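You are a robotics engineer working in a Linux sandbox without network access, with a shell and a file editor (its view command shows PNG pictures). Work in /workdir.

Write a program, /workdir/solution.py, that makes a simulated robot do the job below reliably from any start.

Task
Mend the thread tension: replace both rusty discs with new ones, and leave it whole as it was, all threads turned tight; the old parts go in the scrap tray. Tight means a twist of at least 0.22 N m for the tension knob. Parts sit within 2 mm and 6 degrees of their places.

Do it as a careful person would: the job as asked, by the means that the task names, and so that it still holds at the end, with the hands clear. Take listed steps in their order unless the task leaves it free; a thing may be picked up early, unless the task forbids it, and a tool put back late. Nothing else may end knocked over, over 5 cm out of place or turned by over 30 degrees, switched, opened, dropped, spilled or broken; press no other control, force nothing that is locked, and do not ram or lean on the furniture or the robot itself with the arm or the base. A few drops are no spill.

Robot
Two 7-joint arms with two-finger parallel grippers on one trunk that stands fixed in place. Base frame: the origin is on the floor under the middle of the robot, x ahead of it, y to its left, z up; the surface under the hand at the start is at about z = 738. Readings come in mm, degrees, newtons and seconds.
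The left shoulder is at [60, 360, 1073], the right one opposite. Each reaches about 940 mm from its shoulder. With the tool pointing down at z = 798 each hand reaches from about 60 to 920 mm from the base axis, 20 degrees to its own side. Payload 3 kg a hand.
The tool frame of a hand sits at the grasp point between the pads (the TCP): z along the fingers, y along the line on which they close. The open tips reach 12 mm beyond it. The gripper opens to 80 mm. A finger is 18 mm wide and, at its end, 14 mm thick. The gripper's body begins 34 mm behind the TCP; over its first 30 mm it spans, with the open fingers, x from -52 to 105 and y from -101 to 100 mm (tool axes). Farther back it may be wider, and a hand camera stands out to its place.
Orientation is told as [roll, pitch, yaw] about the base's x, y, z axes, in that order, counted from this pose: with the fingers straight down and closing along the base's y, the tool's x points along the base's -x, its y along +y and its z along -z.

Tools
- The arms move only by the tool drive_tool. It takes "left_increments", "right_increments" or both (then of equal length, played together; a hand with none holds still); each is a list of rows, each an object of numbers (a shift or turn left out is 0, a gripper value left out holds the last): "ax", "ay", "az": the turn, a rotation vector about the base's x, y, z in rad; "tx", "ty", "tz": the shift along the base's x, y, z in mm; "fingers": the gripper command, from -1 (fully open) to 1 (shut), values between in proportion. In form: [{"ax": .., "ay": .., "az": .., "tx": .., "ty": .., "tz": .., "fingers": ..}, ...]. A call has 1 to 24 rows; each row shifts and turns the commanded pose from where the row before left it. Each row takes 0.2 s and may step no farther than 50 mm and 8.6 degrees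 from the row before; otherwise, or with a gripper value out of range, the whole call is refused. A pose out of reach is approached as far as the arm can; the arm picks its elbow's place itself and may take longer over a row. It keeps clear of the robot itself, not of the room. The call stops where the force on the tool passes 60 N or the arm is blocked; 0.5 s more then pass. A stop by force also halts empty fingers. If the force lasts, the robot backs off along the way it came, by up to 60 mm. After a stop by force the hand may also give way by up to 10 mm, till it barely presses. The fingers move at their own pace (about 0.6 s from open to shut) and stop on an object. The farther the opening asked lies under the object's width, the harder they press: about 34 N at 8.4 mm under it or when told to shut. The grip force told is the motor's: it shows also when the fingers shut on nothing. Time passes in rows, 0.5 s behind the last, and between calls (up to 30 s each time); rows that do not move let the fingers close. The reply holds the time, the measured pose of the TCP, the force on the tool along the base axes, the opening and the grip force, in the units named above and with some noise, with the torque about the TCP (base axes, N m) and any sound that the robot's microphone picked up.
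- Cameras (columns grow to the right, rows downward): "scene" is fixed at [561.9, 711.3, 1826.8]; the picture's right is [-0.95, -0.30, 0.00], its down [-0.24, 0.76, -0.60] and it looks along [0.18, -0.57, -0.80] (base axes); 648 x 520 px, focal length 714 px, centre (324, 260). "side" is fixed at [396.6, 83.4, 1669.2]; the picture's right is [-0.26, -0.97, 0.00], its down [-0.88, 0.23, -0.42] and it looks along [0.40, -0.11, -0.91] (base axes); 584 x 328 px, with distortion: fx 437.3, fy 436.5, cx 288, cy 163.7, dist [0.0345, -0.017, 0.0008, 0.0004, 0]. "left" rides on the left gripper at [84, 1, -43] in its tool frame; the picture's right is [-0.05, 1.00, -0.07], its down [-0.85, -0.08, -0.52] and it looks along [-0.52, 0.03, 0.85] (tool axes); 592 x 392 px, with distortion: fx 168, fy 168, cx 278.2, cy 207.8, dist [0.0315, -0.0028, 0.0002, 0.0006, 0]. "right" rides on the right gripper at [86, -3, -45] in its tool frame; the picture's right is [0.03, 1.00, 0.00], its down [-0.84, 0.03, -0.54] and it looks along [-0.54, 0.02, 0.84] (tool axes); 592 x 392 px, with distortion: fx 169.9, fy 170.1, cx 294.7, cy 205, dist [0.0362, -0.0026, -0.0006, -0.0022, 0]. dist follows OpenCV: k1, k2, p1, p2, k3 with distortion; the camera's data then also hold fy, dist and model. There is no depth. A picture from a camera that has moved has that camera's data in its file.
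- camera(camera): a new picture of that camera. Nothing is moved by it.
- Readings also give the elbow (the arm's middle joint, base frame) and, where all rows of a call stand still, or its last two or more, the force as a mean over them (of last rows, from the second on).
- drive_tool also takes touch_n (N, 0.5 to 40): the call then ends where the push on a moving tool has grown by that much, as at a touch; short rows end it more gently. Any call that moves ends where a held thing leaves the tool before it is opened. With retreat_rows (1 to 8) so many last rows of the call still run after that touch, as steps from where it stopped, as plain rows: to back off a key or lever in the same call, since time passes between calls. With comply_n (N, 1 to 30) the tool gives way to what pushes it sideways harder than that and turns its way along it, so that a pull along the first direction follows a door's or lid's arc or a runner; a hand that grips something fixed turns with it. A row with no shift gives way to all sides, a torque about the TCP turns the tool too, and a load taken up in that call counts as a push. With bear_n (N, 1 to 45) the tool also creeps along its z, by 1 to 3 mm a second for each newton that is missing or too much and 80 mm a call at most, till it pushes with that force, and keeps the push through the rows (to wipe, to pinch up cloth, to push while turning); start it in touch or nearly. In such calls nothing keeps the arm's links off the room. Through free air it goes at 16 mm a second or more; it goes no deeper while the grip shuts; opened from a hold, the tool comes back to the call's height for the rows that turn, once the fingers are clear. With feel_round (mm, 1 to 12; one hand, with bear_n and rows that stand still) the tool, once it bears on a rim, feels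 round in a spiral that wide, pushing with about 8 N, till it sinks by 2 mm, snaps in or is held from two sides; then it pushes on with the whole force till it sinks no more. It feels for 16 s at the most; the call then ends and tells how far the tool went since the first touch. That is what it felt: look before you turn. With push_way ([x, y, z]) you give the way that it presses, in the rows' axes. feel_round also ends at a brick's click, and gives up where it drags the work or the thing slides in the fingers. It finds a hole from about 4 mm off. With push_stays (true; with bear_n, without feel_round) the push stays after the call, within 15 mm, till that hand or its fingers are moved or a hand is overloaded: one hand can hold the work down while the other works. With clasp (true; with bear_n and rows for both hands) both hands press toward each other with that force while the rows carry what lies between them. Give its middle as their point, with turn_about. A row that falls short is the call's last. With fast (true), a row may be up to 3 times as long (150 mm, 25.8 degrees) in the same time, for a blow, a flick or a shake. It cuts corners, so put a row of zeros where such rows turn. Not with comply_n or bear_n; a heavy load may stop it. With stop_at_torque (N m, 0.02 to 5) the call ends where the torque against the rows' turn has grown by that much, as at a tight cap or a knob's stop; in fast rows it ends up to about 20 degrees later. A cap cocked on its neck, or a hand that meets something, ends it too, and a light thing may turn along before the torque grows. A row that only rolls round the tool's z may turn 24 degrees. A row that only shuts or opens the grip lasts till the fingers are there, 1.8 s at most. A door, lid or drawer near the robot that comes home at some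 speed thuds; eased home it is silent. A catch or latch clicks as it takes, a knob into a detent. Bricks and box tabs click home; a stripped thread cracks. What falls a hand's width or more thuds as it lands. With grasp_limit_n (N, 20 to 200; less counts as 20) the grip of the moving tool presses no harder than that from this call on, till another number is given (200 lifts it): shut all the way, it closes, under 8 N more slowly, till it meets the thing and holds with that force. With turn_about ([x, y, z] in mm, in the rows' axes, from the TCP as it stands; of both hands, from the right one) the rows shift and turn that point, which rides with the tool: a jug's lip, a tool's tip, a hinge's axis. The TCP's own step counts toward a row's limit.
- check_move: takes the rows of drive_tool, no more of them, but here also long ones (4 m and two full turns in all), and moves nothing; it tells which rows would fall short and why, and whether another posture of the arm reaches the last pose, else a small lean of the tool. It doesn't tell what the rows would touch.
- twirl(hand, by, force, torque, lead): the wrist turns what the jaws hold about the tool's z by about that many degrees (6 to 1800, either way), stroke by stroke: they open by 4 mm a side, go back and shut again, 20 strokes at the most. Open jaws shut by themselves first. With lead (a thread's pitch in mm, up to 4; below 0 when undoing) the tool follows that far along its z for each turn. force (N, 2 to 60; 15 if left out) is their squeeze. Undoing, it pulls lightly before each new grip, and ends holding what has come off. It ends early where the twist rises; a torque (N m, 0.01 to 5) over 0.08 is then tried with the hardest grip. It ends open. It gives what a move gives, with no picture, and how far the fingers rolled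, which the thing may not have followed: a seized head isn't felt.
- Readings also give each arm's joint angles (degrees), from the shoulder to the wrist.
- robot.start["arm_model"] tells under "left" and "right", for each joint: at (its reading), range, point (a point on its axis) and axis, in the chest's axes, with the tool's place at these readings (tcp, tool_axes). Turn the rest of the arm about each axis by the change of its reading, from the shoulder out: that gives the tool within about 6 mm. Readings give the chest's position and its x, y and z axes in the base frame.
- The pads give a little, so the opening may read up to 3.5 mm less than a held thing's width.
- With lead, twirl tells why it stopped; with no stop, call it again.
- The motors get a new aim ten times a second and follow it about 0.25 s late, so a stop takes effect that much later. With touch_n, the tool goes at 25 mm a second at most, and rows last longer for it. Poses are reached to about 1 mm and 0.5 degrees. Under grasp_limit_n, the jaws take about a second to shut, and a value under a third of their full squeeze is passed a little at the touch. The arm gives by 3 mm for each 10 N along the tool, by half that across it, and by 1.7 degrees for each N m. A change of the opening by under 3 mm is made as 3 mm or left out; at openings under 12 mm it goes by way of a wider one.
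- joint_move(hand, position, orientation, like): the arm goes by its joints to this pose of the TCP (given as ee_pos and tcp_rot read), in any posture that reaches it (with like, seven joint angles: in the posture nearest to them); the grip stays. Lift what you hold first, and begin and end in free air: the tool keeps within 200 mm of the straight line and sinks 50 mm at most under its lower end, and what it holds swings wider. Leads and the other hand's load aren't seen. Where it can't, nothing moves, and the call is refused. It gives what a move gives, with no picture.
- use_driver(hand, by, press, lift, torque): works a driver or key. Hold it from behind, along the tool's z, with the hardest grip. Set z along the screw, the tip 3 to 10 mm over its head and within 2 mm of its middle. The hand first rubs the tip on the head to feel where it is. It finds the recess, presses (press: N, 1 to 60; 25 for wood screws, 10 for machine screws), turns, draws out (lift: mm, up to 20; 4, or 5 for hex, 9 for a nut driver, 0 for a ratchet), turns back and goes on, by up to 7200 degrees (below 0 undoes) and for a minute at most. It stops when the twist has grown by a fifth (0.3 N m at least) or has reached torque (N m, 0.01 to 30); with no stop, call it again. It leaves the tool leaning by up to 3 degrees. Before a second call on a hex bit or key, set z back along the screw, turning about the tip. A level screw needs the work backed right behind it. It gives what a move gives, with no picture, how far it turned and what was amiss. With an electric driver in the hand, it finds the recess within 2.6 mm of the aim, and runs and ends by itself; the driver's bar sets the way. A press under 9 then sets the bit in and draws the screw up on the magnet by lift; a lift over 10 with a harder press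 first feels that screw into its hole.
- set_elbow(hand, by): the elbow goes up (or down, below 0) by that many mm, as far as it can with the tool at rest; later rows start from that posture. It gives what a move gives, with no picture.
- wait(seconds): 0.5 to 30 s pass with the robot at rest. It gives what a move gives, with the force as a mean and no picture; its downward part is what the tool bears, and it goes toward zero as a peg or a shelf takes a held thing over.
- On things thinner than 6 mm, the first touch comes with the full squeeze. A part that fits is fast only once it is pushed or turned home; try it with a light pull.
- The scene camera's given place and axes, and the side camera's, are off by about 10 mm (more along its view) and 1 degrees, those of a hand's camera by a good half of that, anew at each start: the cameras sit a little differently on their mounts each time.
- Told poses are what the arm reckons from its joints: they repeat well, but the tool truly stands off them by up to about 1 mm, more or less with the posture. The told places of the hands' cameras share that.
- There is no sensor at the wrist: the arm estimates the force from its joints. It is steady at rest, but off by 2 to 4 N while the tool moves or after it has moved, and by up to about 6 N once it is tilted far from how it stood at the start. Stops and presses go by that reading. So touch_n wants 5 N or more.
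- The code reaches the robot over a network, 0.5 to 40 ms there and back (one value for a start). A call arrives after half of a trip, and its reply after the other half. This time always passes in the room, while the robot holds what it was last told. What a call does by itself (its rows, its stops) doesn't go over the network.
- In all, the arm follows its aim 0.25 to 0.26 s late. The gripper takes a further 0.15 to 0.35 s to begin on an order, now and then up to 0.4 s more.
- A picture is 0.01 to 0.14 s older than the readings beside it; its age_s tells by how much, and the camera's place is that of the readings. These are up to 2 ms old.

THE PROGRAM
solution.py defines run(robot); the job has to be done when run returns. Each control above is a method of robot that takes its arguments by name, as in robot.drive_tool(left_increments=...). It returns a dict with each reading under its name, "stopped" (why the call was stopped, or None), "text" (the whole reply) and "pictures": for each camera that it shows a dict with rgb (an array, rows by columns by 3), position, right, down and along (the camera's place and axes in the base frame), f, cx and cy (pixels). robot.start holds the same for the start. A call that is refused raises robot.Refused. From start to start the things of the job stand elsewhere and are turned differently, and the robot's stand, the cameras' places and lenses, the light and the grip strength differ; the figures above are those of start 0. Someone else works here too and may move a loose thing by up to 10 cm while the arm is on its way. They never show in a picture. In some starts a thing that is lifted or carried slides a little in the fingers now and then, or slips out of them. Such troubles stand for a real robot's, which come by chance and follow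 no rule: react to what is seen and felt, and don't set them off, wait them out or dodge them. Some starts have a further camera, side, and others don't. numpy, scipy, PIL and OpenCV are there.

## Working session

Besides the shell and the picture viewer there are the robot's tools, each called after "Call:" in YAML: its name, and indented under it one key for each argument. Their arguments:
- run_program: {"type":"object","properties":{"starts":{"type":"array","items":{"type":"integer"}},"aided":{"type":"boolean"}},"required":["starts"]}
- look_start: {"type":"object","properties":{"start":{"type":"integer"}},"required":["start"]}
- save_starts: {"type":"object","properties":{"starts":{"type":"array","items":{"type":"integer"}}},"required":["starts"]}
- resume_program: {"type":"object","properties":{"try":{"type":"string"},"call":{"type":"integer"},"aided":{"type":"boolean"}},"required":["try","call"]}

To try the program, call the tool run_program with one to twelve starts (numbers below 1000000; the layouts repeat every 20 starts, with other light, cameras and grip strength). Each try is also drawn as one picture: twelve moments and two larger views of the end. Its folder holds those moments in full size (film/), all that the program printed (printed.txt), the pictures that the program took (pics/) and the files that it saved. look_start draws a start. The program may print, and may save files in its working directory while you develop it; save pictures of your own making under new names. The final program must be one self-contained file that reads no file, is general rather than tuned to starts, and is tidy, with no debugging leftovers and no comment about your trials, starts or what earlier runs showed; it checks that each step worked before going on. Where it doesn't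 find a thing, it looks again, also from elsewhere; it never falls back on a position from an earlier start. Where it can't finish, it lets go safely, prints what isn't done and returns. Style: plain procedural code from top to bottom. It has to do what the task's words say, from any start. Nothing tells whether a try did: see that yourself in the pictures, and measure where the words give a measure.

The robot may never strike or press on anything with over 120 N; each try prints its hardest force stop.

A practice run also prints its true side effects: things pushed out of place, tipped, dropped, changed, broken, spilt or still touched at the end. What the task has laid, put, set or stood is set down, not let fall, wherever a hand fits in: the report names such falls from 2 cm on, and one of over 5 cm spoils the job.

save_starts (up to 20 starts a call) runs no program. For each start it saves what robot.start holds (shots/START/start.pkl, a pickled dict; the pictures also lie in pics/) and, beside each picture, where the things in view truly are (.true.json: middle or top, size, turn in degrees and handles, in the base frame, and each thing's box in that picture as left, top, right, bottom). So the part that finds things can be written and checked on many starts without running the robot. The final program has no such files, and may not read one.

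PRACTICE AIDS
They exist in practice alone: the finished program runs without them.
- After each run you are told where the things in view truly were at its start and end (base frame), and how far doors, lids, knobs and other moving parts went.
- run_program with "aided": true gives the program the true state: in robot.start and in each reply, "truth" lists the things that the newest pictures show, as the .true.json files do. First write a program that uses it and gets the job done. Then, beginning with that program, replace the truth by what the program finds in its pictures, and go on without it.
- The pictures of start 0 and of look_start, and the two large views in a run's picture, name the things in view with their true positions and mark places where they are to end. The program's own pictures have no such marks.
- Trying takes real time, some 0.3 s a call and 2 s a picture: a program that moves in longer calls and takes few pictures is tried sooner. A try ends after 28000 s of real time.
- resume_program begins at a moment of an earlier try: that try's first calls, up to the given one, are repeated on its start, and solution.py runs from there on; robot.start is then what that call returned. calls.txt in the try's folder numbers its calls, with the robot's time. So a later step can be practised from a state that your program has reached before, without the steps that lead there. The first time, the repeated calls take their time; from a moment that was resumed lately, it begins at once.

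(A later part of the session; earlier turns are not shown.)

Call:
run_program:
  starts: [115,116,117,118,119,120,121,122,123,124,125,126]

```text
start 115: the program ran to its end; ended at 763 s after 480 calls; force stops 0; side effects: none; picture: runs/034_start115/film.png
truly, at the start (base frame, mm): tension disc middle [719.0, -237.0, 770.0], turned -79.0 degrees; tension disc middle [735.0, -299.0, 770.0], turned 94.0 degrees; spring cup middle [637.0, -71.0, 817.0], turned -87.0 degrees; tension spring middle [637.0, -71.0, 828.0], turned -87.0 degrees; tension knob middle [637.0, -71.0, 852.0], turned 59.0 degrees; rusty disc middle [637.0, -71.0, 807.0], turned -87.0 degrees; rusty disc middle [637.0, -71.0, 811.0], turned -87.0 degrees; scrap tray top [549.0, 189.0, 753.0], turned -122.0 degrees; scrap tray middle [549.0, 189.0, 762.0], turned -122.0 degrees; leaflet middle [895.0, 45.0, 872.0], turned -77.0 degrees; peg board middle [727.0, -268.0, 763.0], turned -76.0 degrees
truly, at the end (base frame, mm): tension disc middle [638.0, -71.0, 811.0], turned -80.0 degrees; tension disc middle [638.0, -71.0, 807.0], turned 94.0 degrees; spring cup middle [638.0, -71.0, 817.0], turned -87.0 degrees; tension spring middle [638.0, -71.0, 828.0], turned -87.0 degrees; tension knob middle [637.0, -71.0, 851.0], turned -26.0 degrees; rusty disc middle [554.0, 190.0, 755.0], turned -86.0 degrees; rusty disc middle [555.0, 190.0, 759.0], turned -87.0 degrees; scrap tray top [550.0, 191.0, 753.0], turned -122.0 degrees; scrap tray middle [550.0, 191.0, 762.0], turned -122.0 degrees

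start 116: the program ran to its end; ended at 708 s after 433 calls; force stops 0; side effects: none; picture: runs/034_start116/film.png
truly, at the start (base frame, mm): tension disc middle [636.0, -126.0, 765.0], turned -87.0 degrees; tension disc middle [665.0, -189.0, 765.0], turned 127.0 degrees; spring cup middle [756.0, 4.0, 816.0], turned -100.0 degrees; tension spring middle [756.0, 4.0, 828.0], turned -100.0 degrees; tension knob middle [756.0, 4.0, 852.0], turned -100.0 degrees; rusty disc middle [756.0, 4.0, 805.0], turned -100.0 degrees; rusty disc middle [756.0, 4.0, 809.0], turned -100.0 degrees; scrap tray top [748.0, 223.0, 747.0], turned -70.0 degrees; peg board middle [650.0, -158.0, 758.0], turned -65.0 degrees
truly, at the end (base frame, mm): tension disc middle [756.0, 4.0, 805.0], turned -88.0 degrees; tension disc middle [756.0, 4.0, 809.0], turned 126.0 degrees; spring cup middle [756.0, 4.0, 816.0], turned -100.0 degrees; tension spring middle [756.0, 4.0, 828.0], turned -101.0 degrees; tension knob middle [756.0, 4.0, 852.0], turned 163.0 degrees; rusty disc middle [753.0, 222.0, 749.0], turned -100.0 degrees; rusty disc middle [754.0, 222.0, 753.0], turned -98.0 degrees; scrap tray top [749.0, 221.0, 747.0], turned -70.0 degrees

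start 117: the program ran to its end; ended at 687 s after 430 calls; force stops 0; side effects: none; picture: runs/034_start117/film.png
truly, at the start (base frame, mm): tension disc middle [674.0, -162.0, 761.0], turned 63.0 degrees; tension disc middle [633.0, -221.0, 761.0], turned 82.0 degrees; spring cup middle [672.0, -31.0, 814.0], turned -97.0 degrees; tension spring middle [672.0, -31.0, 827.0], turned -97.0 degrees; tension knob middle [672.0, -31.0, 853.0], turned -50.0 degrees; rusty disc middle [672.0, -31.0, 803.0], turned -97.0 degrees; rusty disc middle [672.0, -31.0, 807.0], turned -97.0 degrees; scrap tray top [753.0, 173.0, 742.0], turned -46.0 degrees; scrap tray middle [753.0, 173.0, 750.0], turned -46.0 degrees; peg board middle [654.0, -192.0, 752.0], turned -124.0 degrees; leaflet middle [897.0, -153.0, 869.0], turned -83.0 degrees
truly, at the end (base frame, mm): tension disc middle [672.0, -30.0, 807.0], turned 63.0 degrees; tension disc middle [672.0, -30.0, 803.0], turned 80.0 degrees; spring cup middle [672.0, -30.0, 813.0], turned -97.0 degrees; tension spring middle [672.0, -30.0, 826.0], turned -98.0 degrees; tension knob middle [672.0, -31.0, 852.0], turned -121.0 degrees; rusty disc middle [749.0, 172.0, 744.0], turned -96.0 degrees; rusty disc middle [755.0, 172.0, 748.0], turned -96.0 degrees; scrap tray top [753.0, 173.0, 742.0], turned -46.0 degrees

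start 118: the program ran to its end; ended at 687 s after 425 calls; force stops 0; side effects: none; picture: runs/034_start118/film.png
truly, at the start (base frame, mm): tension disc middle [582.0, -224.0, 756.0], turned -52.0 degrees; tension disc middle [613.0, -292.0, 756.0], turned 96.0 degrees; spring cup middle [674.0, -67.0, 810.0], turned -84.0 degrees; tension spring middle [674.0, -67.0, 823.0], turned -84.0 degrees; tension knob middle [674.0, -67.0, 851.0], turned -146.0 degrees; rusty disc middle [674.0, -67.0, 798.0], turned -84.0 degrees; rusty disc middle [674.0, -67.0, 803.0], turned -84.0 degrees; scrap tray top [634.0, 147.0, 736.0], turned -104.0 degrees; scrap tray middle [634.0, 147.0, 744.0], turned -104.0 degrees; leaflet middle [899.0, -25.0, 859.0], turned -89.0 degrees; peg board middle [598.0, -258.0, 747.0], turned -65.0 degrees
truly, at the end (base frame, mm): tension disc middle [674.0, -67.0, 798.0], turned -51.0 degrees; tension disc middle [675.0, -67.0, 803.0], turned 95.0 degrees; spring cup middle [675.0, -66.0, 809.0], turned -77.0 degrees; tension spring middle [675.0, -66.0, 823.0], turned -81.0 degrees; tension knob middle [674.0, -67.0, 849.0], turned -28.0 degrees; rusty disc middle [637.0, 145.0, 738.0], turned -84.0 degrees; rusty disc middle [638.0, 146.0, 742.0], turned -84.0 degrees; scrap tray top [634.0, 147.0, 736.0], turned -104.0 degrees; peg board middle [598.0, -258.0, 747.0], turned -65.0 degrees

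start 119: the program ran to its end; ended at 702 s after 446 calls; force stops 0; side effects: none; picture: runs/034_start119/film.png
truly, at the start (base frame, mm): tension disc middle [667.0, -298.0, 762.0], turned -106.0 degrees; tension disc middle [651.0, -363.0, 762.0], turned 72.0 degrees; spring cup middle [775.0, -122.0, 810.0], turned -90.0 degrees; tension spring middle [775.0, -122.0, 822.0], turned -90.0 degrees; tension knob middle [775.0, -122.0, 847.0], turned -123.0 degrees; rusty disc middle [775.0, -122.0, 804.0], turned -90.0 degrees; scrap tray top [742.0, 125.0, 745.0], turned -104.0 degrees; scrap tray middle [742.0, 125.0, 753.0], turned -104.0 degrees; peg board middle [659.0, -330.0, 754.0], turned -104.0 degrees
truly, at the end (base frame, mm): tension disc middle [775.0, -122.0, 800.0], turned -107.0 degrees; tension disc middle [775.0, -122.0, 804.0], turned 73.0 degrees; spring cup middle [775.0, -123.0, 810.0], turned -91.0 degrees; tension spring middle [775.0, -122.0, 822.0], turned -90.0 degrees; tension knob middle [775.0, -122.0, 846.0], turned -105.0 degrees; rusty disc middle [738.0, 120.0, 751.0], turned -65.0 degrees; scrap tray top [744.0, 123.0, 745.0], turned -104.0 degrees; peg board middle [659.0, -330.0, 754.0], turned -104.0 degrees

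start 120: the program ran to its end; ended at 724 s after 441 calls; force stops 0; side effects: none; picture: runs/034_start120/film.png
truly, at the start (base frame, mm): tension disc middle [782.0, -177.0, 759.0], turned -93.0 degrees; tension disc middle [790.0, -243.0, 759.0], turned 113.0 degrees; spring cup middle [770.0, 15.0, 806.0], turned -103.0 degrees; tension spring middle [770.0, 15.0, 818.0], turned -103.0 degrees; tension knob middle [770.0, 15.0, 841.0], turned 68.0 degrees; rusty disc middle [770.0, 15.0, 796.0], turned -103.0 degrees; rusty disc middle [770.0, 15.0, 800.0], turned -103.0 degrees; scrap tray top [761.0, 198.0, 742.0], turned -133.0 degrees; scrap tray middle [761.0, 198.0, 750.0], turned -133.0 degrees; peg board middle [786.0, -210.0, 751.0], turned -83.0 degrees
truly, at the end (base frame, mm): tension disc middle [770.0, 14.0, 800.0], turned -95.0 degrees; tension disc middle [770.0, 14.0, 796.0], turned 112.0 degrees; spring cup middle [771.0, 14.0, 806.0], turned -105.0 degrees; tension spring middle [771.0, 14.0, 818.0], turned -105.0 degrees; tension knob middle [770.0, 15.0, 841.0], turned -80.0 degrees; rusty disc middle [764.0, 198.0, 744.0], turned -103.0 degrees; rusty disc middle [765.0, 198.0, 747.0], turned -104.0 degrees; scrap tray top [761.0, 198.0, 742.0], turned -133.0 degrees; ratchet strap middle [389.0, -793.0, 753.0], turned -103.0 degrees

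start 121: the program ran to its end; ended at 714 s after 416 calls; force stops 0; side effects: none; picture: runs/034_start121/film.png
truly, at the start (base frame, mm): tension disc middle [834.0, -202.0, 756.0], turned -64.0 degrees; tension disc middle [846.0, -269.0, 756.0], turned -71.0 degrees; spring cup middle [782.0, 11.0, 805.0], turned -76.0 degrees; tension spring middle [782.0, 11.0, 818.0], turned -76.0 degrees; tension knob middle [782.0, 11.0, 843.0], turned 109.0 degrees; rusty disc middle [782.0, 11.0, 795.0], turned -76.0 degrees; rusty disc middle [782.0, 11.0, 799.0], turned -76.0 degrees; scrap tray top [706.0, 194.0, 739.0], turned -43.0 degrees; scrap tray middle [706.0, 194.0, 747.0], turned -43.0 degrees
truly, at the end (base frame, mm): tension disc middle [782.0, 11.0, 795.0], turned -65.0 degrees; tension disc middle [782.0, 11.0, 799.0], turned -72.0 degrees; spring cup middle [782.0, 11.0, 805.0], turned -76.0 degrees; tension spring middle [783.0, 11.0, 817.0], turned -77.0 degrees; tension knob middle [782.0, 11.0, 841.0], turned -166.0 degrees; rusty disc middle [711.0, 195.0, 741.0], turned -76.0 degrees; rusty disc middle [712.0, 195.0, 745.0], turned -76.0 degrees; scrap tray top [706.0, 194.0, 739.0], turned -43.0 degrees

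start 122: the program ran to its end; ended at 689 s after 425 calls; force stops 0; side effects: none; picture: runs/034_start122/film.png
truly, at the start (base frame, mm): tension disc middle [789.0, -115.0, 752.0], turned 79.0 degrees; tension disc middle [771.0, -179.0, 752.0], turned 79.0 degrees; spring cup middle [713.0, 101.0, 800.0], turned -83.0 degrees; tension spring middle [713.0, 101.0, 812.0], turned -83.0 degrees; tension knob middle [713.0, 101.0, 836.0], turned -13.0 degrees; rusty disc middle [713.0, 101.0, 790.0], turned -83.0 degrees; rusty disc middle [713.0, 101.0, 794.0], turned -83.0 degrees; scrap tray top [683.0, 275.0, 735.0], turned -53.0 degrees; scrap tray middle [683.0, 275.0, 743.0], turned -53.0 degrees; peg board middle [780.0, -148.0, 744.0], turned -106.0 degrees
truly, at the end (base frame, mm): tension disc middle [713.0, 101.0, 790.0], turned 79.0 degrees; tension disc middle [713.0, 101.0, 794.0], turned 79.0 degrees; spring cup middle [713.0, 101.0, 800.0], turned -84.0 degrees; tension spring middle [714.0, 101.0, 812.0], turned -84.0 degrees; tension knob middle [713.0, 101.0, 835.0], turned -37.0 degrees; rusty disc middle [691.0, 274.0, 737.0], turned -83.0 degrees; rusty disc middle [691.0, 274.0, 741.0], turned -83.0 degrees; scrap tray top [683.0, 275.0, 735.0], turned -53.0 degrees; scrap tray middle [683.0, 275.0, 743.0], turned -53.0 degrees

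start 123: the program ran to its end; ended at 713 s after 425 calls; force stops 0; side effects: none; picture: runs/034_start123/film.png
truly, at the start (base frame, mm): tension disc middle [697.0, -162.0, 759.0], turned -56.0 degrees; tension disc middle [747.0, -215.0, 759.0], turned -63.0 degrees; spring cup middle [728.0, 58.0, 811.0], turned -79.0 degrees; tension spring middle [728.0, 58.0, 824.0], turned -79.0 degrees; tension knob middle [728.0, 58.0, 849.0], turned -79.0 degrees; rusty disc middle [728.0, 58.0, 800.0], turned -79.0 degrees; rusty disc middle [728.0, 58.0, 804.0], turned -79.0 degrees; scrap tray top [590.0, 205.0, 740.0], turned -74.0 degrees; scrap tray middle [590.0, 205.0, 747.0], turned -74.0 degrees; peg board middle [722.0, -189.0, 750.0], turned -47.0 degrees
truly, at the end (base frame, mm): tension disc middle [729.0, 58.0, 800.0], turned -56.0 degrees; tension disc middle [729.0, 58.0, 804.0], turned -63.0 degrees; spring cup middle [729.0, 58.0, 811.0], turned -79.0 degrees; tension spring middle [729.0, 58.0, 824.0], turned -79.0 degrees; tension knob middle [728.0, 58.0, 849.0], turned -82.0 degrees; rusty disc middle [595.0, 203.0, 742.0], turned -79.0 degrees; rusty disc middle [596.0, 203.0, 746.0], turned -80.0 degrees; scrap tray top [592.0, 203.0, 740.0], turned -74.0 degrees; scrap tray middle [592.0, 203.0, 747.0], turned -74.0 degrees

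start 124: the program ran to its end; ended at 694 s after 435 calls; force stops 0; side effects: none; picture: runs/034_start124/film.png
truly, at the start (base frame, mm): tension disc middle [784.0, -242.0, 768.0], turned 109.0 degrees; tension disc middle [786.0, -309.0, 768.0], turned -69.0 degrees; spring cup middle [786.0, -96.0, 816.0], turned -89.0 degrees; tension spring middle [786.0, -96.0, 828.0], turned -89.0 degrees; tension knob middle [786.0, -96.0, 853.0], turned 141.0 degrees; rusty disc middle [786.0, -96.0, 806.0], turned -89.0 degrees; rusty disc middle [786.0, -96.0, 810.0], turned -89.0 degrees; scrap tray top [765.0, 106.0, 750.0], turned -87.0 degrees; peg board middle [785.0, -275.0, 760.0], turned -88.0 degrees
truly, at the end (base frame, mm): tension disc middle [786.0, -96.0, 806.0], turned 109.0 degrees; tension disc middle [786.0, -96.0, 810.0], turned -70.0 degrees; spring cup middle [785.0, -96.0, 816.0], turned -77.0 degrees; tension spring middle [786.0, -96.0, 828.0], turned -84.0 degrees; tension knob middle [786.0, -96.0, 851.0], turned -139.0 degrees; rusty disc middle [760.0, 99.0, 752.0], turned -64.0 degrees; rusty disc middle [760.0, 99.0, 756.0], turned -63.0 degrees; scrap tray top [765.0, 106.0, 750.0], turned -87.0 degrees

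start 125: the program ran to its end; ended at 650 s after 401 calls; force stops 0; side effects: none; picture: runs/034_start125/film.png
truly, at the start (base frame, mm): tension disc middle [640.0, -269.0, 767.0], turned -65.0 degrees; tension disc middle [636.0, -335.0, 767.0], turned 93.0 degrees; spring cup middle [668.0, -106.0, 814.0], turned -96.0 degrees; tension spring middle [668.0, -106.0, 826.0], turned -96.0 degrees; tension knob middle [668.0, -106.0, 849.0], turned 157.0 degrees; rusty disc middle [668.0, -106.0, 804.0], turned -96.0 degrees; rusty disc middle [668.0, -106.0, 808.0], turned -96.0 degrees; scrap tray top [633.0, 74.0, 750.0], turned -112.0 degrees; scrap tray middle [633.0, 74.0, 759.0], turned -112.0 degrees; peg board middle [638.0, -302.0, 759.0], turned -93.0 degrees
truly, at the end (base frame, mm): tension disc middle [668.0, -105.0, 808.0], turned -65.0 degrees; tension disc middle [668.0, -105.0, 804.0], turned 94.0 degrees; spring cup middle [668.0, -106.0, 814.0], turned -98.0 degrees; tension spring middle [668.0, -106.0, 826.0], turned -97.0 degrees; tension knob middle [668.0, -106.0, 849.0], turned -109.0 degrees; rusty disc middle [636.0, 78.0, 752.0], turned -96.0 degrees; rusty disc middle [637.0, 77.0, 756.0], turned -95.0 degrees; scrap tray top [632.0, 78.0, 750.0], turned -112.0 degrees; peg board middle [638.0, -302.0, 759.0], turned -93.0 degrees

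start 126: the program ran to its end; ended at 730 s after 454 calls; force stops 0; side effects: none; picture: runs/034_start126/film.png
truly, at the start (base frame, mm): tension disc middle [555.0, -174.0, 751.0], turned 129.0 degrees; tension disc middle [591.0, -229.0, 751.0], turned -61.0 degrees; spring cup middle [724.0, 12.0, 799.0], turned -101.0 degrees; tension spring middle [724.0, 12.0, 811.0], turned -101.0 degrees; tension knob middle [724.0, 12.0, 834.0], turned 4.0 degrees; rusty disc middle [724.0, 12.0, 789.0], turned -101.0 degrees; rusty disc middle [724.0, 12.0, 793.0], turned -101.0 degrees; scrap tray top [763.0, 265.0, 734.0], turned -115.0 degrees; peg board middle [573.0, -202.0, 744.0], turned -56.0 degrees
truly, at the end (base frame, mm): tension disc middle [724.0, 13.0, 789.0], turned 128.0 degrees; tension disc middle [725.0, 12.0, 793.0], turned -60.0 degrees; spring cup middle [725.0, 13.0, 799.0], turned -103.0 degrees; tension spring middle [725.0, 13.0, 811.0], turned -103.0 degrees; tension knob middle [724.0, 12.0, 834.0], turned -147.0 degrees; rusty disc middle [766.0, 264.0, 736.0], turned -102.0 degrees; rusty disc middle [766.0, 264.0, 740.0], turned -101.0 degrees; scrap tray top [764.0, 263.0, 734.0], turned -115.0 degrees; peg board middle [573.0, -202.0, 744.0], turned -56.0 degrees
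```

```bash
cd /workdir && for d in runs/034_*; do echo "== $d: $(cat $d/printed.txt | head -5)"; done; ls runs/034_start119/film; grep -n "screw_on\|tighten" runs/033_start103/trace.txt | tail -60 | cut -c1-200
```

```text
== runs/034_start115: 
== runs/034_start116: 
== runs/034_start117: 
== runs/034_start118: 
== runs/034_start119: 
== runs/034_start120: 
== runs/034_start121: 
== runs/034_start122: 
== runs/034_start123: 
== runs/034_start124: 
== runs/034_start125: 
== runs/034_start126: 
00_0s.png
01_28s.png
02_66s.png
03_92s.png
04_117s.png
05_169s.png
06_213s.png
07_300s.png
08_373s.png
09_463s.png
10_637s.png
11_702s.png
460:650.7   l set_fingers<screw_on<put_together 3 [728.3  58.7 117.4] e [0.  0.2 1. ] [-0.1, -0.2, -90.4] F [-0.4, 0.4, -0.6] Tz 0.02 g 43.8
461:651.4   l screw_on<put_together 1 [728.2  58.7 118.5] e [-0.   0.2  0.6] [-0.1, -0.2, -90.4] F [-0.1, -0.7, -0.8] Tz 0.09 g 43.8
462:653.8   l screw_on<put_together 9 [727.8  58.9 119. ] e [-0.5  0.4  1.1] [0.0, 0.1, 90.3] F [-0.9, 2.2, -1.6] Tz -0.01 g 43.8
463:654.5   l settle<screw_on<put_together 1 [728.7  58.4 118.1] e [ 0.5 -0.1  0.2] [-0.1, 0.1, 89.4] F [-1.3, 1.4, -2.9] Tz -0.02 g 43.8
464:655.2   l settle<screw_on<put_together 1 [728.2  58.3 118.3] e [-0.  -0.2  0.4] [-0.1, 0.1, 89.9] F [-0.3, 0.5, -1.7] Tz 0.02 g 43.8
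465:657.2   l set_fingers<screw_on<put_together 3 [728.3  58.5 118.2] e [ 0.  -0.   0.3] [-0.1, 0.1, 89.9] F [-0.5, 0.2, -1.8] Tz -0.11 g 30.8
466:657.9   l screw_on<put_together 1 [728.3  58.5 118.2] e [ 0.  -0.   1.8] [-0.1, 0.1, 89.9] F [-1.7, 0.8, 1.9] Tz -0.12 g 30.8
467:662.0   l screw_on<put_together 18 [728.3  58.6 117.5] e [0.  0.1 1.6] [-0.1, -0.3, -90.3] F [0.5, 0.8, 2.7] Tz -0.14 g 30.8
468:663.6   l set_fingers<screw_on<put_together 3 [728.4  58.6 116.4] e [0.1 0.1 0.5] [-0.1, -0.3, -90.3] F [-1.8, 2.2, 0.2] Tz 0.05 g 43.8
469:664.3   l screw_on<put_together 1 [728.1  58.5 117.6] e [-0.1 -0.   0.2] [-0.1, -0.3, -90.3] F [-0.5, 1.7, -0.8] Tz 0.02 g 43.8
470:666.6   l screw_on<put_together 9 [728.   58.8 118.1] e [-0.2  0.2  0.7] [0.0, 0.1, 90.2] F [-1.0, 1.6, 0.1] Tz -0.11 g 43.8
471:668.1   l set_fingers<screw_on<put_together 3 [728.2  58.3 117.6] e [-0.  -0.2  0.2] [0.0, -0.1, 90.0] F [-0.8, 1.6, -1.6] Tz -0.07 g 30.8
472:668.8   l screw_on<put_together 1 [728.2  58.3 117.6] e [-0.  -0.2  1.7] [0.0, -0.1, 90.0] F [-1.6, 1.7, 0.8] Tz -0.08 g 30.8
473:673.0   l screw_on<put_together 18 [728.2  58.7 117. ] e [-0.   0.2  1.6] [-0.1, -0.2, -90.7] F [0.1, 2.0, 3.9] Tz 0.01 g 30.8
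474:674.3   l set_fingers<screw_on<put_together 3 [728.2  58.8 116. ] e [-0.   0.2  0.6] [-0.1, -0.2, -90.2] F [-0.5, 1.7, 1.4] Tz 0.08 g 43.8
475:675.0   l screw_on<put_together 1 [728.2  58.7 118.4] e [-0.   0.2  1.5] [-0.1, -0.2, -90.2] F [0.0, 2.7, -1.5] Tz -0.06 g 43.8
476:677.3   l screw_on<put_together 9 [728.3  58.4 118.4] e [ 0.  -0.1  1.5] [0.0, 0.0, 90.2] F [0.6, 1.9, -0.6] Tz -0.02 g 43.8
477:678.0   l settle<screw_on<put_together 1 [728.2  58.2 117. ] e [-0.  -0.3  0.1] [0.0, 0.0, 89.8] F [-0.2, 1.4, 1.8] Tz -0.05 g 43.8
478:679.5   l set_fingers<screw_on<put_together 3 [728.3  58.2 117. ] e [ 0.  -0.3  0.1] [0.0, 0.0, 89.7] F [0.1, 1.1, 2.0] Tz -0.05 g 30.8
479:680.2   l screw_on<put_together 1 [728.3  58.2 117. ] e [ 0.  -0.3  1.6] [0.0, 0.0, 89.7] F [-1.4, 2.1, 6.1] Tz -0.06 g 30.8
480:682.2   l screw_on<put_together 18 [728.   58.3 116.8] e [-0.2 -0.2  1.9] [0.0, 0.0, 32.5] F [-1.3, 2.2, -0.5] Tz -0.27 g 30.8 STOP stopped in row 7 (left hand): the torque grew by the amount aske
481:683.7   l set_fingers<screw_on<put_together 3 [728.   58.3 116.8] e [0. 0. 0.] [0.0, 0.0, 33.0] F [-1.5, 0.9, -0.5] Tz 0.02 g 43.8
482:684.4   l screw_on<put_together 1 [728.   58.3 116.8] e [-0.2 -0.2 -0.1] [0.0, 0.0, 33.0] F [-1.7, 0.8, -0.4] Tz 0.02 g 43.8
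483:685.5   l screw_on<put_together 3 [728.4  59.1 117. ] e [0.1 0.6 0.1] [0.0, 0.1, 90.9] F [-0.9, 1.2, -1.7] Tz -0.04 g 43.8
484:686.3   l settle<screw_on<put_together 1 [728.   57.7 117.1] e [-0.2 -0.8  0.2] [0.0, 0.1, 89.8] F [-0.6, 2.7, 0.5] Tz -0.03 g 43.8
485:687.4   l turn_a_little<tighten<screw_on 3 [728.   58.1 117.1] e [-0.2 -0.4  0.2] [0.0, 0.1, 85.7] F [-0.7, 1.8, -0.5] Tz 0.07 g 43.8
486:688.5   l turn_a_little<tighten<screw_on 3 [728.   57.7 117. ] e [-0.2 -0.8  0.1] [0.0, 0.0, 81.7] F [0.4, 1.7, -0.3] Tz -0.1 g 43.8
487:689.6   l turn_a_little<tighten<screw_on 3 [727.9  57.6 116.9] e [-0.4 -0.9  0. ] [0.0, 0.0, 78.0] F [-0.8, 2.2, -0.6] Tz 0.03 g 43.8
488:690.7   l turn_a_little<tighten<screw_on 3 [727.9  58.1 116.9] e [-0.4 -0.4  0. ] [0.0, 0.0, 73.9] F [-2.4, -1.0, 1.3] Tz -0.15 g 43.8
489:691.9   l turn_a_little<tighten<screw_on 3 [727.9  58.1 116.9] e [-0.4 -0.4  0. ] [0.0, 0.0, 70.0] F [-1.0, 0.9, -0.8] Tz -0.01 g 43.8
490:693.0   l turn_a_little<tighten<screw_on 3 [727.8  57.9 116.8] e [-0.5 -0.6 -0.1] [0.0, 0.0, 65.9] F [0.4, 0.2, -1.2] Tz -0.13 g 43.8
491:694.5   l set_fingers<tighten<screw_on 3 [728.   57.8 116.8] e [-0.2 -0.8 -0.1] [0.0, 0.0, 65.8] F [1.5, -0.1, -1.2] Tz -0.27 g 30.8
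492:695.6   l turn_a_little<tighten<screw_on 3 [727.8  57.6 116.8] e [-0.5 -0.9 -0.1] [0.0, 0.0, 62.4] F [0.1, 0.5, -2.8] Tz 0.22 g 30.8
493:696.7   l turn_a_little<tighten<screw_on 3 [727.9  57.8 116.8] e [-0.4 -0.8 -0.1] [0.0, 0.0, 58.5] F [-0.9, 2.1, -1.7] Tz 0.33 g 30.8
494:697.8   l turn_a_little<tighten<screw_on 3 [727.8  57.8 116.7] e [-0.5 -0.8 -0.2] [0.0, 0.0, 54.7] F [-1.6, 3.2, 1.0] Tz 0.48 g 30.8
495:699.0   l turn_a_little<tighten<screw_on 3 [728.   58.1 116.7] e [-0.2 -0.4 -0.2] [0.0, -0.1, 50.3] F [0.9, 0.1, 0.6] Tz 0.23 g 31.2
496:700.1   l turn_a_little<tighten<screw_on 3 [727.7  57.8 116.7] e [-0.5 -0.8 -0.2] [0.0, -0.1, 46.3] F [0.6, -1.1, 0.0] Tz 0.36 g 31.4
497:701.2   l turn_a_little<tighten<screw_on 3 [728.1  58.2 116.7] e [-0.1 -0.3 -0.2] [0.0, -0.1, 42.1] F [2.8, 1.7, -0.7] Tz 0.05 g 31.6
498:702.3   l turn_a_little<tighten<screw_on 3 [728.   58.2 116.7] e [-0.2 -0.3 -0.2] [0.0, -0.1, 38.0] F [2.0, 0.5, -0.2] Tz 0.09 g 31.6
499:703.4   l turn_a_little<tighten<screw_on 3 [727.5  57.9 116.7] e [-0.8 -0.6 -0.2] [0.0, 0.0, 33.9] F [-4.3, 2.4, 0.4] Tz 0.02 g 31.2
500:704.5   l turn_a_little<tighten<screw_on 3 [728.2  58.4 116.7] e [-0.  -0.1 -0.2] [0.0, 0.0, 29.7] F [-1.8, 1.2, 1.6] Tz -0.06 g 30.8
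501:705.7   l turn_a_little<tighten<screw_on 3 [728.8  59.  116.9] e [0.5 0.5 0. ] [0.0, 0.0, 26.4] F [0.4, 2.7, 1.6] Tz 0.29 g 30.8
502:706.8   l turn_a_little<tighten<screw_on 3 [727.7  58.3 116.5] e [-0.5 -0.2 -0.4] [0.0, 0.0, 22.6] F [-0.9, 2.4, -1.5] Tz 0.16 g 30.8
503:707.9   l turn_a_little<tighten<screw_on 3 [727.6  58.3 116.5] e [-0.6 -0.2 -0.4] [0.0, 0.0, 18.2] F [0.2, 0.2, -0.4] Tz 0.14 g 31.2
504:709.0   l turn_a_little<tighten<screw_on 3 [728.   58.5 116.5] e [-0.2 -0.  -0.4] [0.0, 0.0, 14.3] F [2.9, 0.5, -1.8] Tz 0.03 g 31.6
505:710.2   l turn_a_little<tighten<screw_on 3 [727.8  58.5 116.5] e [-0.5 -0.  -0.4] [-0.1, 0.0, 10.2] F [-0.2, 1.7, 0.2] Tz 0.14 g 31.6
506:711.3   l turn_a_little<tighten<screw_on 3 [727.7  58.5 116.5] e [-0.5 -0.  -0.4] [0.0, 0.0, 6.1] F [-0.3, 2.8, 0.4] Tz -0.01 g 31.4
507:712.4   l turn_a_little<tighten<screw_on 3 [727.7  58.5 116.5] e [-0.5 -0.  -0.4] [0.0, 0.0, 2.0] F [0.7, 1.6, 0.9] Tz 0.04 g 31.2
508:713.5   l turn_a_little<tighten<screw_on 3 [727.7  58.5 116.5] e [-0.5 -0.  -0.4] [-0.1, 0.0, -2.0] F [2.0, 3.7, 0.2] Tz -0.17 g 30.8
509:714.6   l turn_a_little<tighten<screw_on 3 [727.7  58.6 116.5] e [-0.5  0.1 -0.4] [-0.1, 0.0, -5.3] F [1.4, 1.2, -0.6] Tz 0.51 g 30.8
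510:715.7   l turn_a_little<tighten<screw_on 3 [727.8  58.6 116.5] e [-0.5  0.1 -0.4] [-0.1, 0.0, -9.5] F [0.9, 2.3, 0.5] Tz 0.3 g 31.2
511:716.9   l turn_a_little<tighten<screw_on 3 [727.9  58.6 116.5] e [-0.4  0.1 -0.4] [-0.1, 0.0, -13.9] F [-2.6, 0.6, 0.4] Tz 0.25 g 31.4
512:718.0   l turn_a_little<tighten<screw_on 3 [727.8  58.6 116.5] e [-0.5  0.1 -0.4] [-0.1, 0.0, -17.8] F [0.8, 2.4, -1.2] Tz -0.03 g 31.6
513:719.1   l turn_a_little<tighten<screw_on 3 [727.9  58.6 116.5] e [-0.4  0.1 -0.4] [-0.1, 0.0, -22.0] F [-0.6, 2.3, -1.1] Tz 0.13 g 31.6
514:720.2   l turn_a_little<tighten<screw_on 3 [727.9  58.6 116.5] e [-0.4  0.1 -0.4] [-0.1, 0.1, -26.1] F [-0.1, 6.4, 0.1] Tz 0.07 g 31.2
515:721.3   l turn_a_little<tighten<screw_on 3 [728.1  58.5 116.5] e [-0.1 -0.  -0.4] [0.0, 0.0, -30.1] F [0.5, 4.2, -0.8] Tz -0.05 g 31.0
516:721.3 * tighten (left) -> True
517:722.8   l set_fingers<let_go<screw_on 3 [728.   58.2 116.6] e [-0.2 -0.3 -0.3] [0.0, 0.1, -30.1] F [-0.2, 1.9, -1.1] Tz -0.18 g 43.0
518:724.0   l let_go<screw_on<put_together 3 [727.8  57.8 160.6] e [-0.5 -0.8 -0.1] [-0.1, 0.0, -30.1] F [-1.7, 0.8, -1.1] Tz -0.15 g 43.0
519:724.0 * screw_on (left, 131.20) -> True
```

View /workdir/runs/034_start119/film.png

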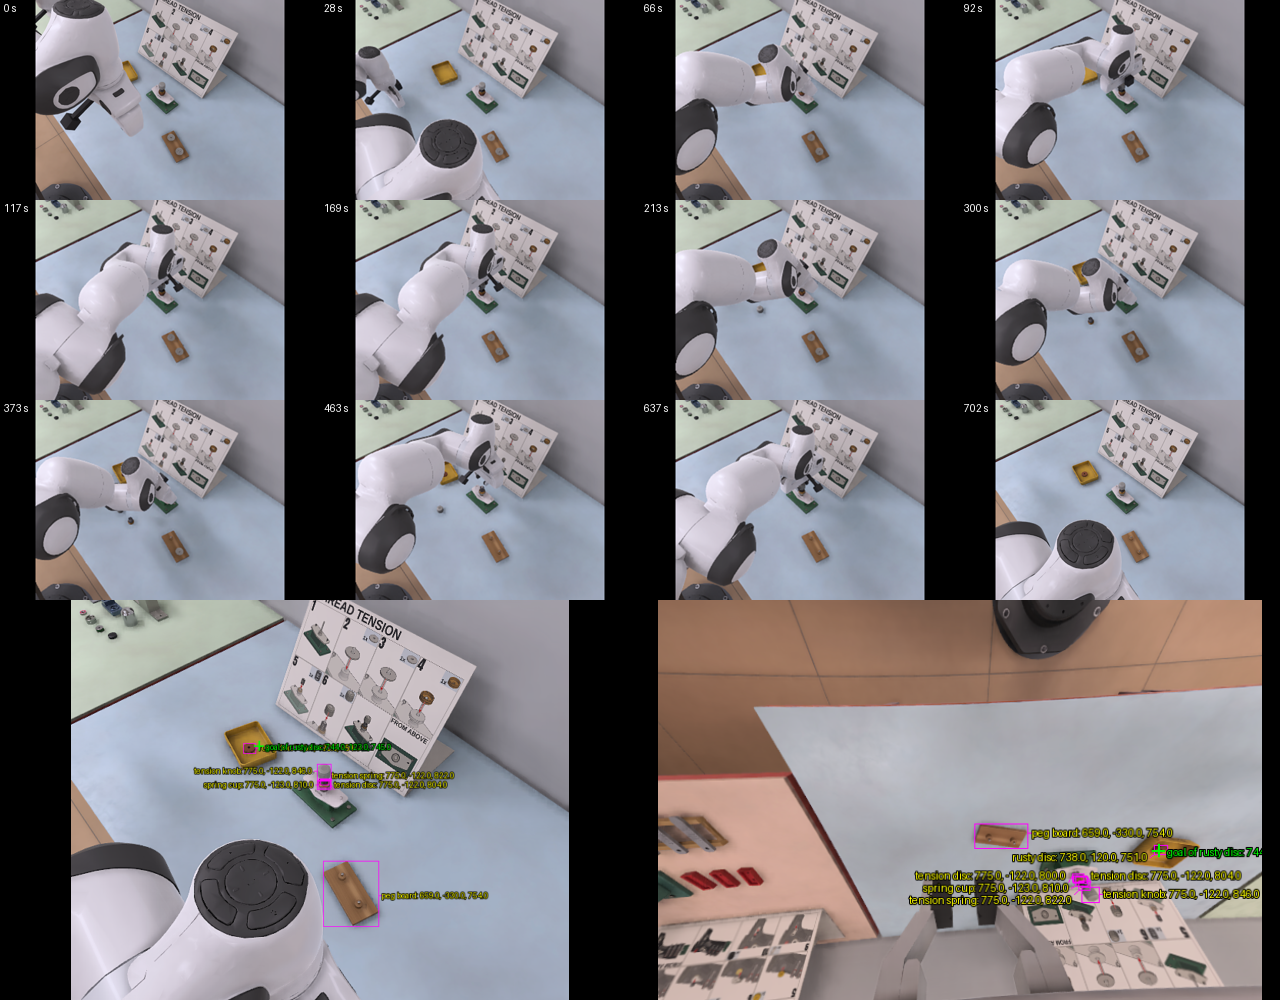

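```bash
cd /workdir && python - <<'P'
import ast,re
s=open('solution.py').read(); t=ast.parse(s)
names=[n.name for n in t.body if isinstance(n,ast.FunctionDef)]
names+=[x.id for n in t.body if isinstance(n,ast.Assign) for x in n.targets if isinstance(x,ast.Name)]
names+=[a.asname or a.name for n in t.body if isinstance(n,(ast.Import,ast.ImportFrom)) for a in n.names]
loads={n.id for n in ast.walk(t) if isinstance(n,ast.Name) and isinstance(n.ctx,ast.Load)}
print('unused top:',[n for n in names if n not in loads])
for f in t.body:
    if isinstance(f,ast.FunctionDef):
        st={n.id for n in ast.walk(f) if isinstance(n,ast.Name) and isinstance(n.ctx,ast.Store)}|{a.arg for a in f.args.args}
        ld={n.id for n in ast.walk(f) if isinstance(n,ast.Name) and isinstance(n.ctx,ast.Load)}
        u=st-ld-{'_','bot'}
        if u: print(f.name,u)
print(re.findall(r'.*(?:open\(|pickle|truth|imwrite|\.save|trial|debug).*',s))
print(max(map(len,s.splitlines())))
P
md5sum solution.py runs/034_start115/solution.py; cp solution.py sol_034_clean.py
```

```text
unused top: ['run']
[]
120
72a4d7a056c422ff89facb12ae5b96ac  solution.py
72a4d7a056c422ff89facb12ae5b96ac  runs/034_start115/solution.py
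```

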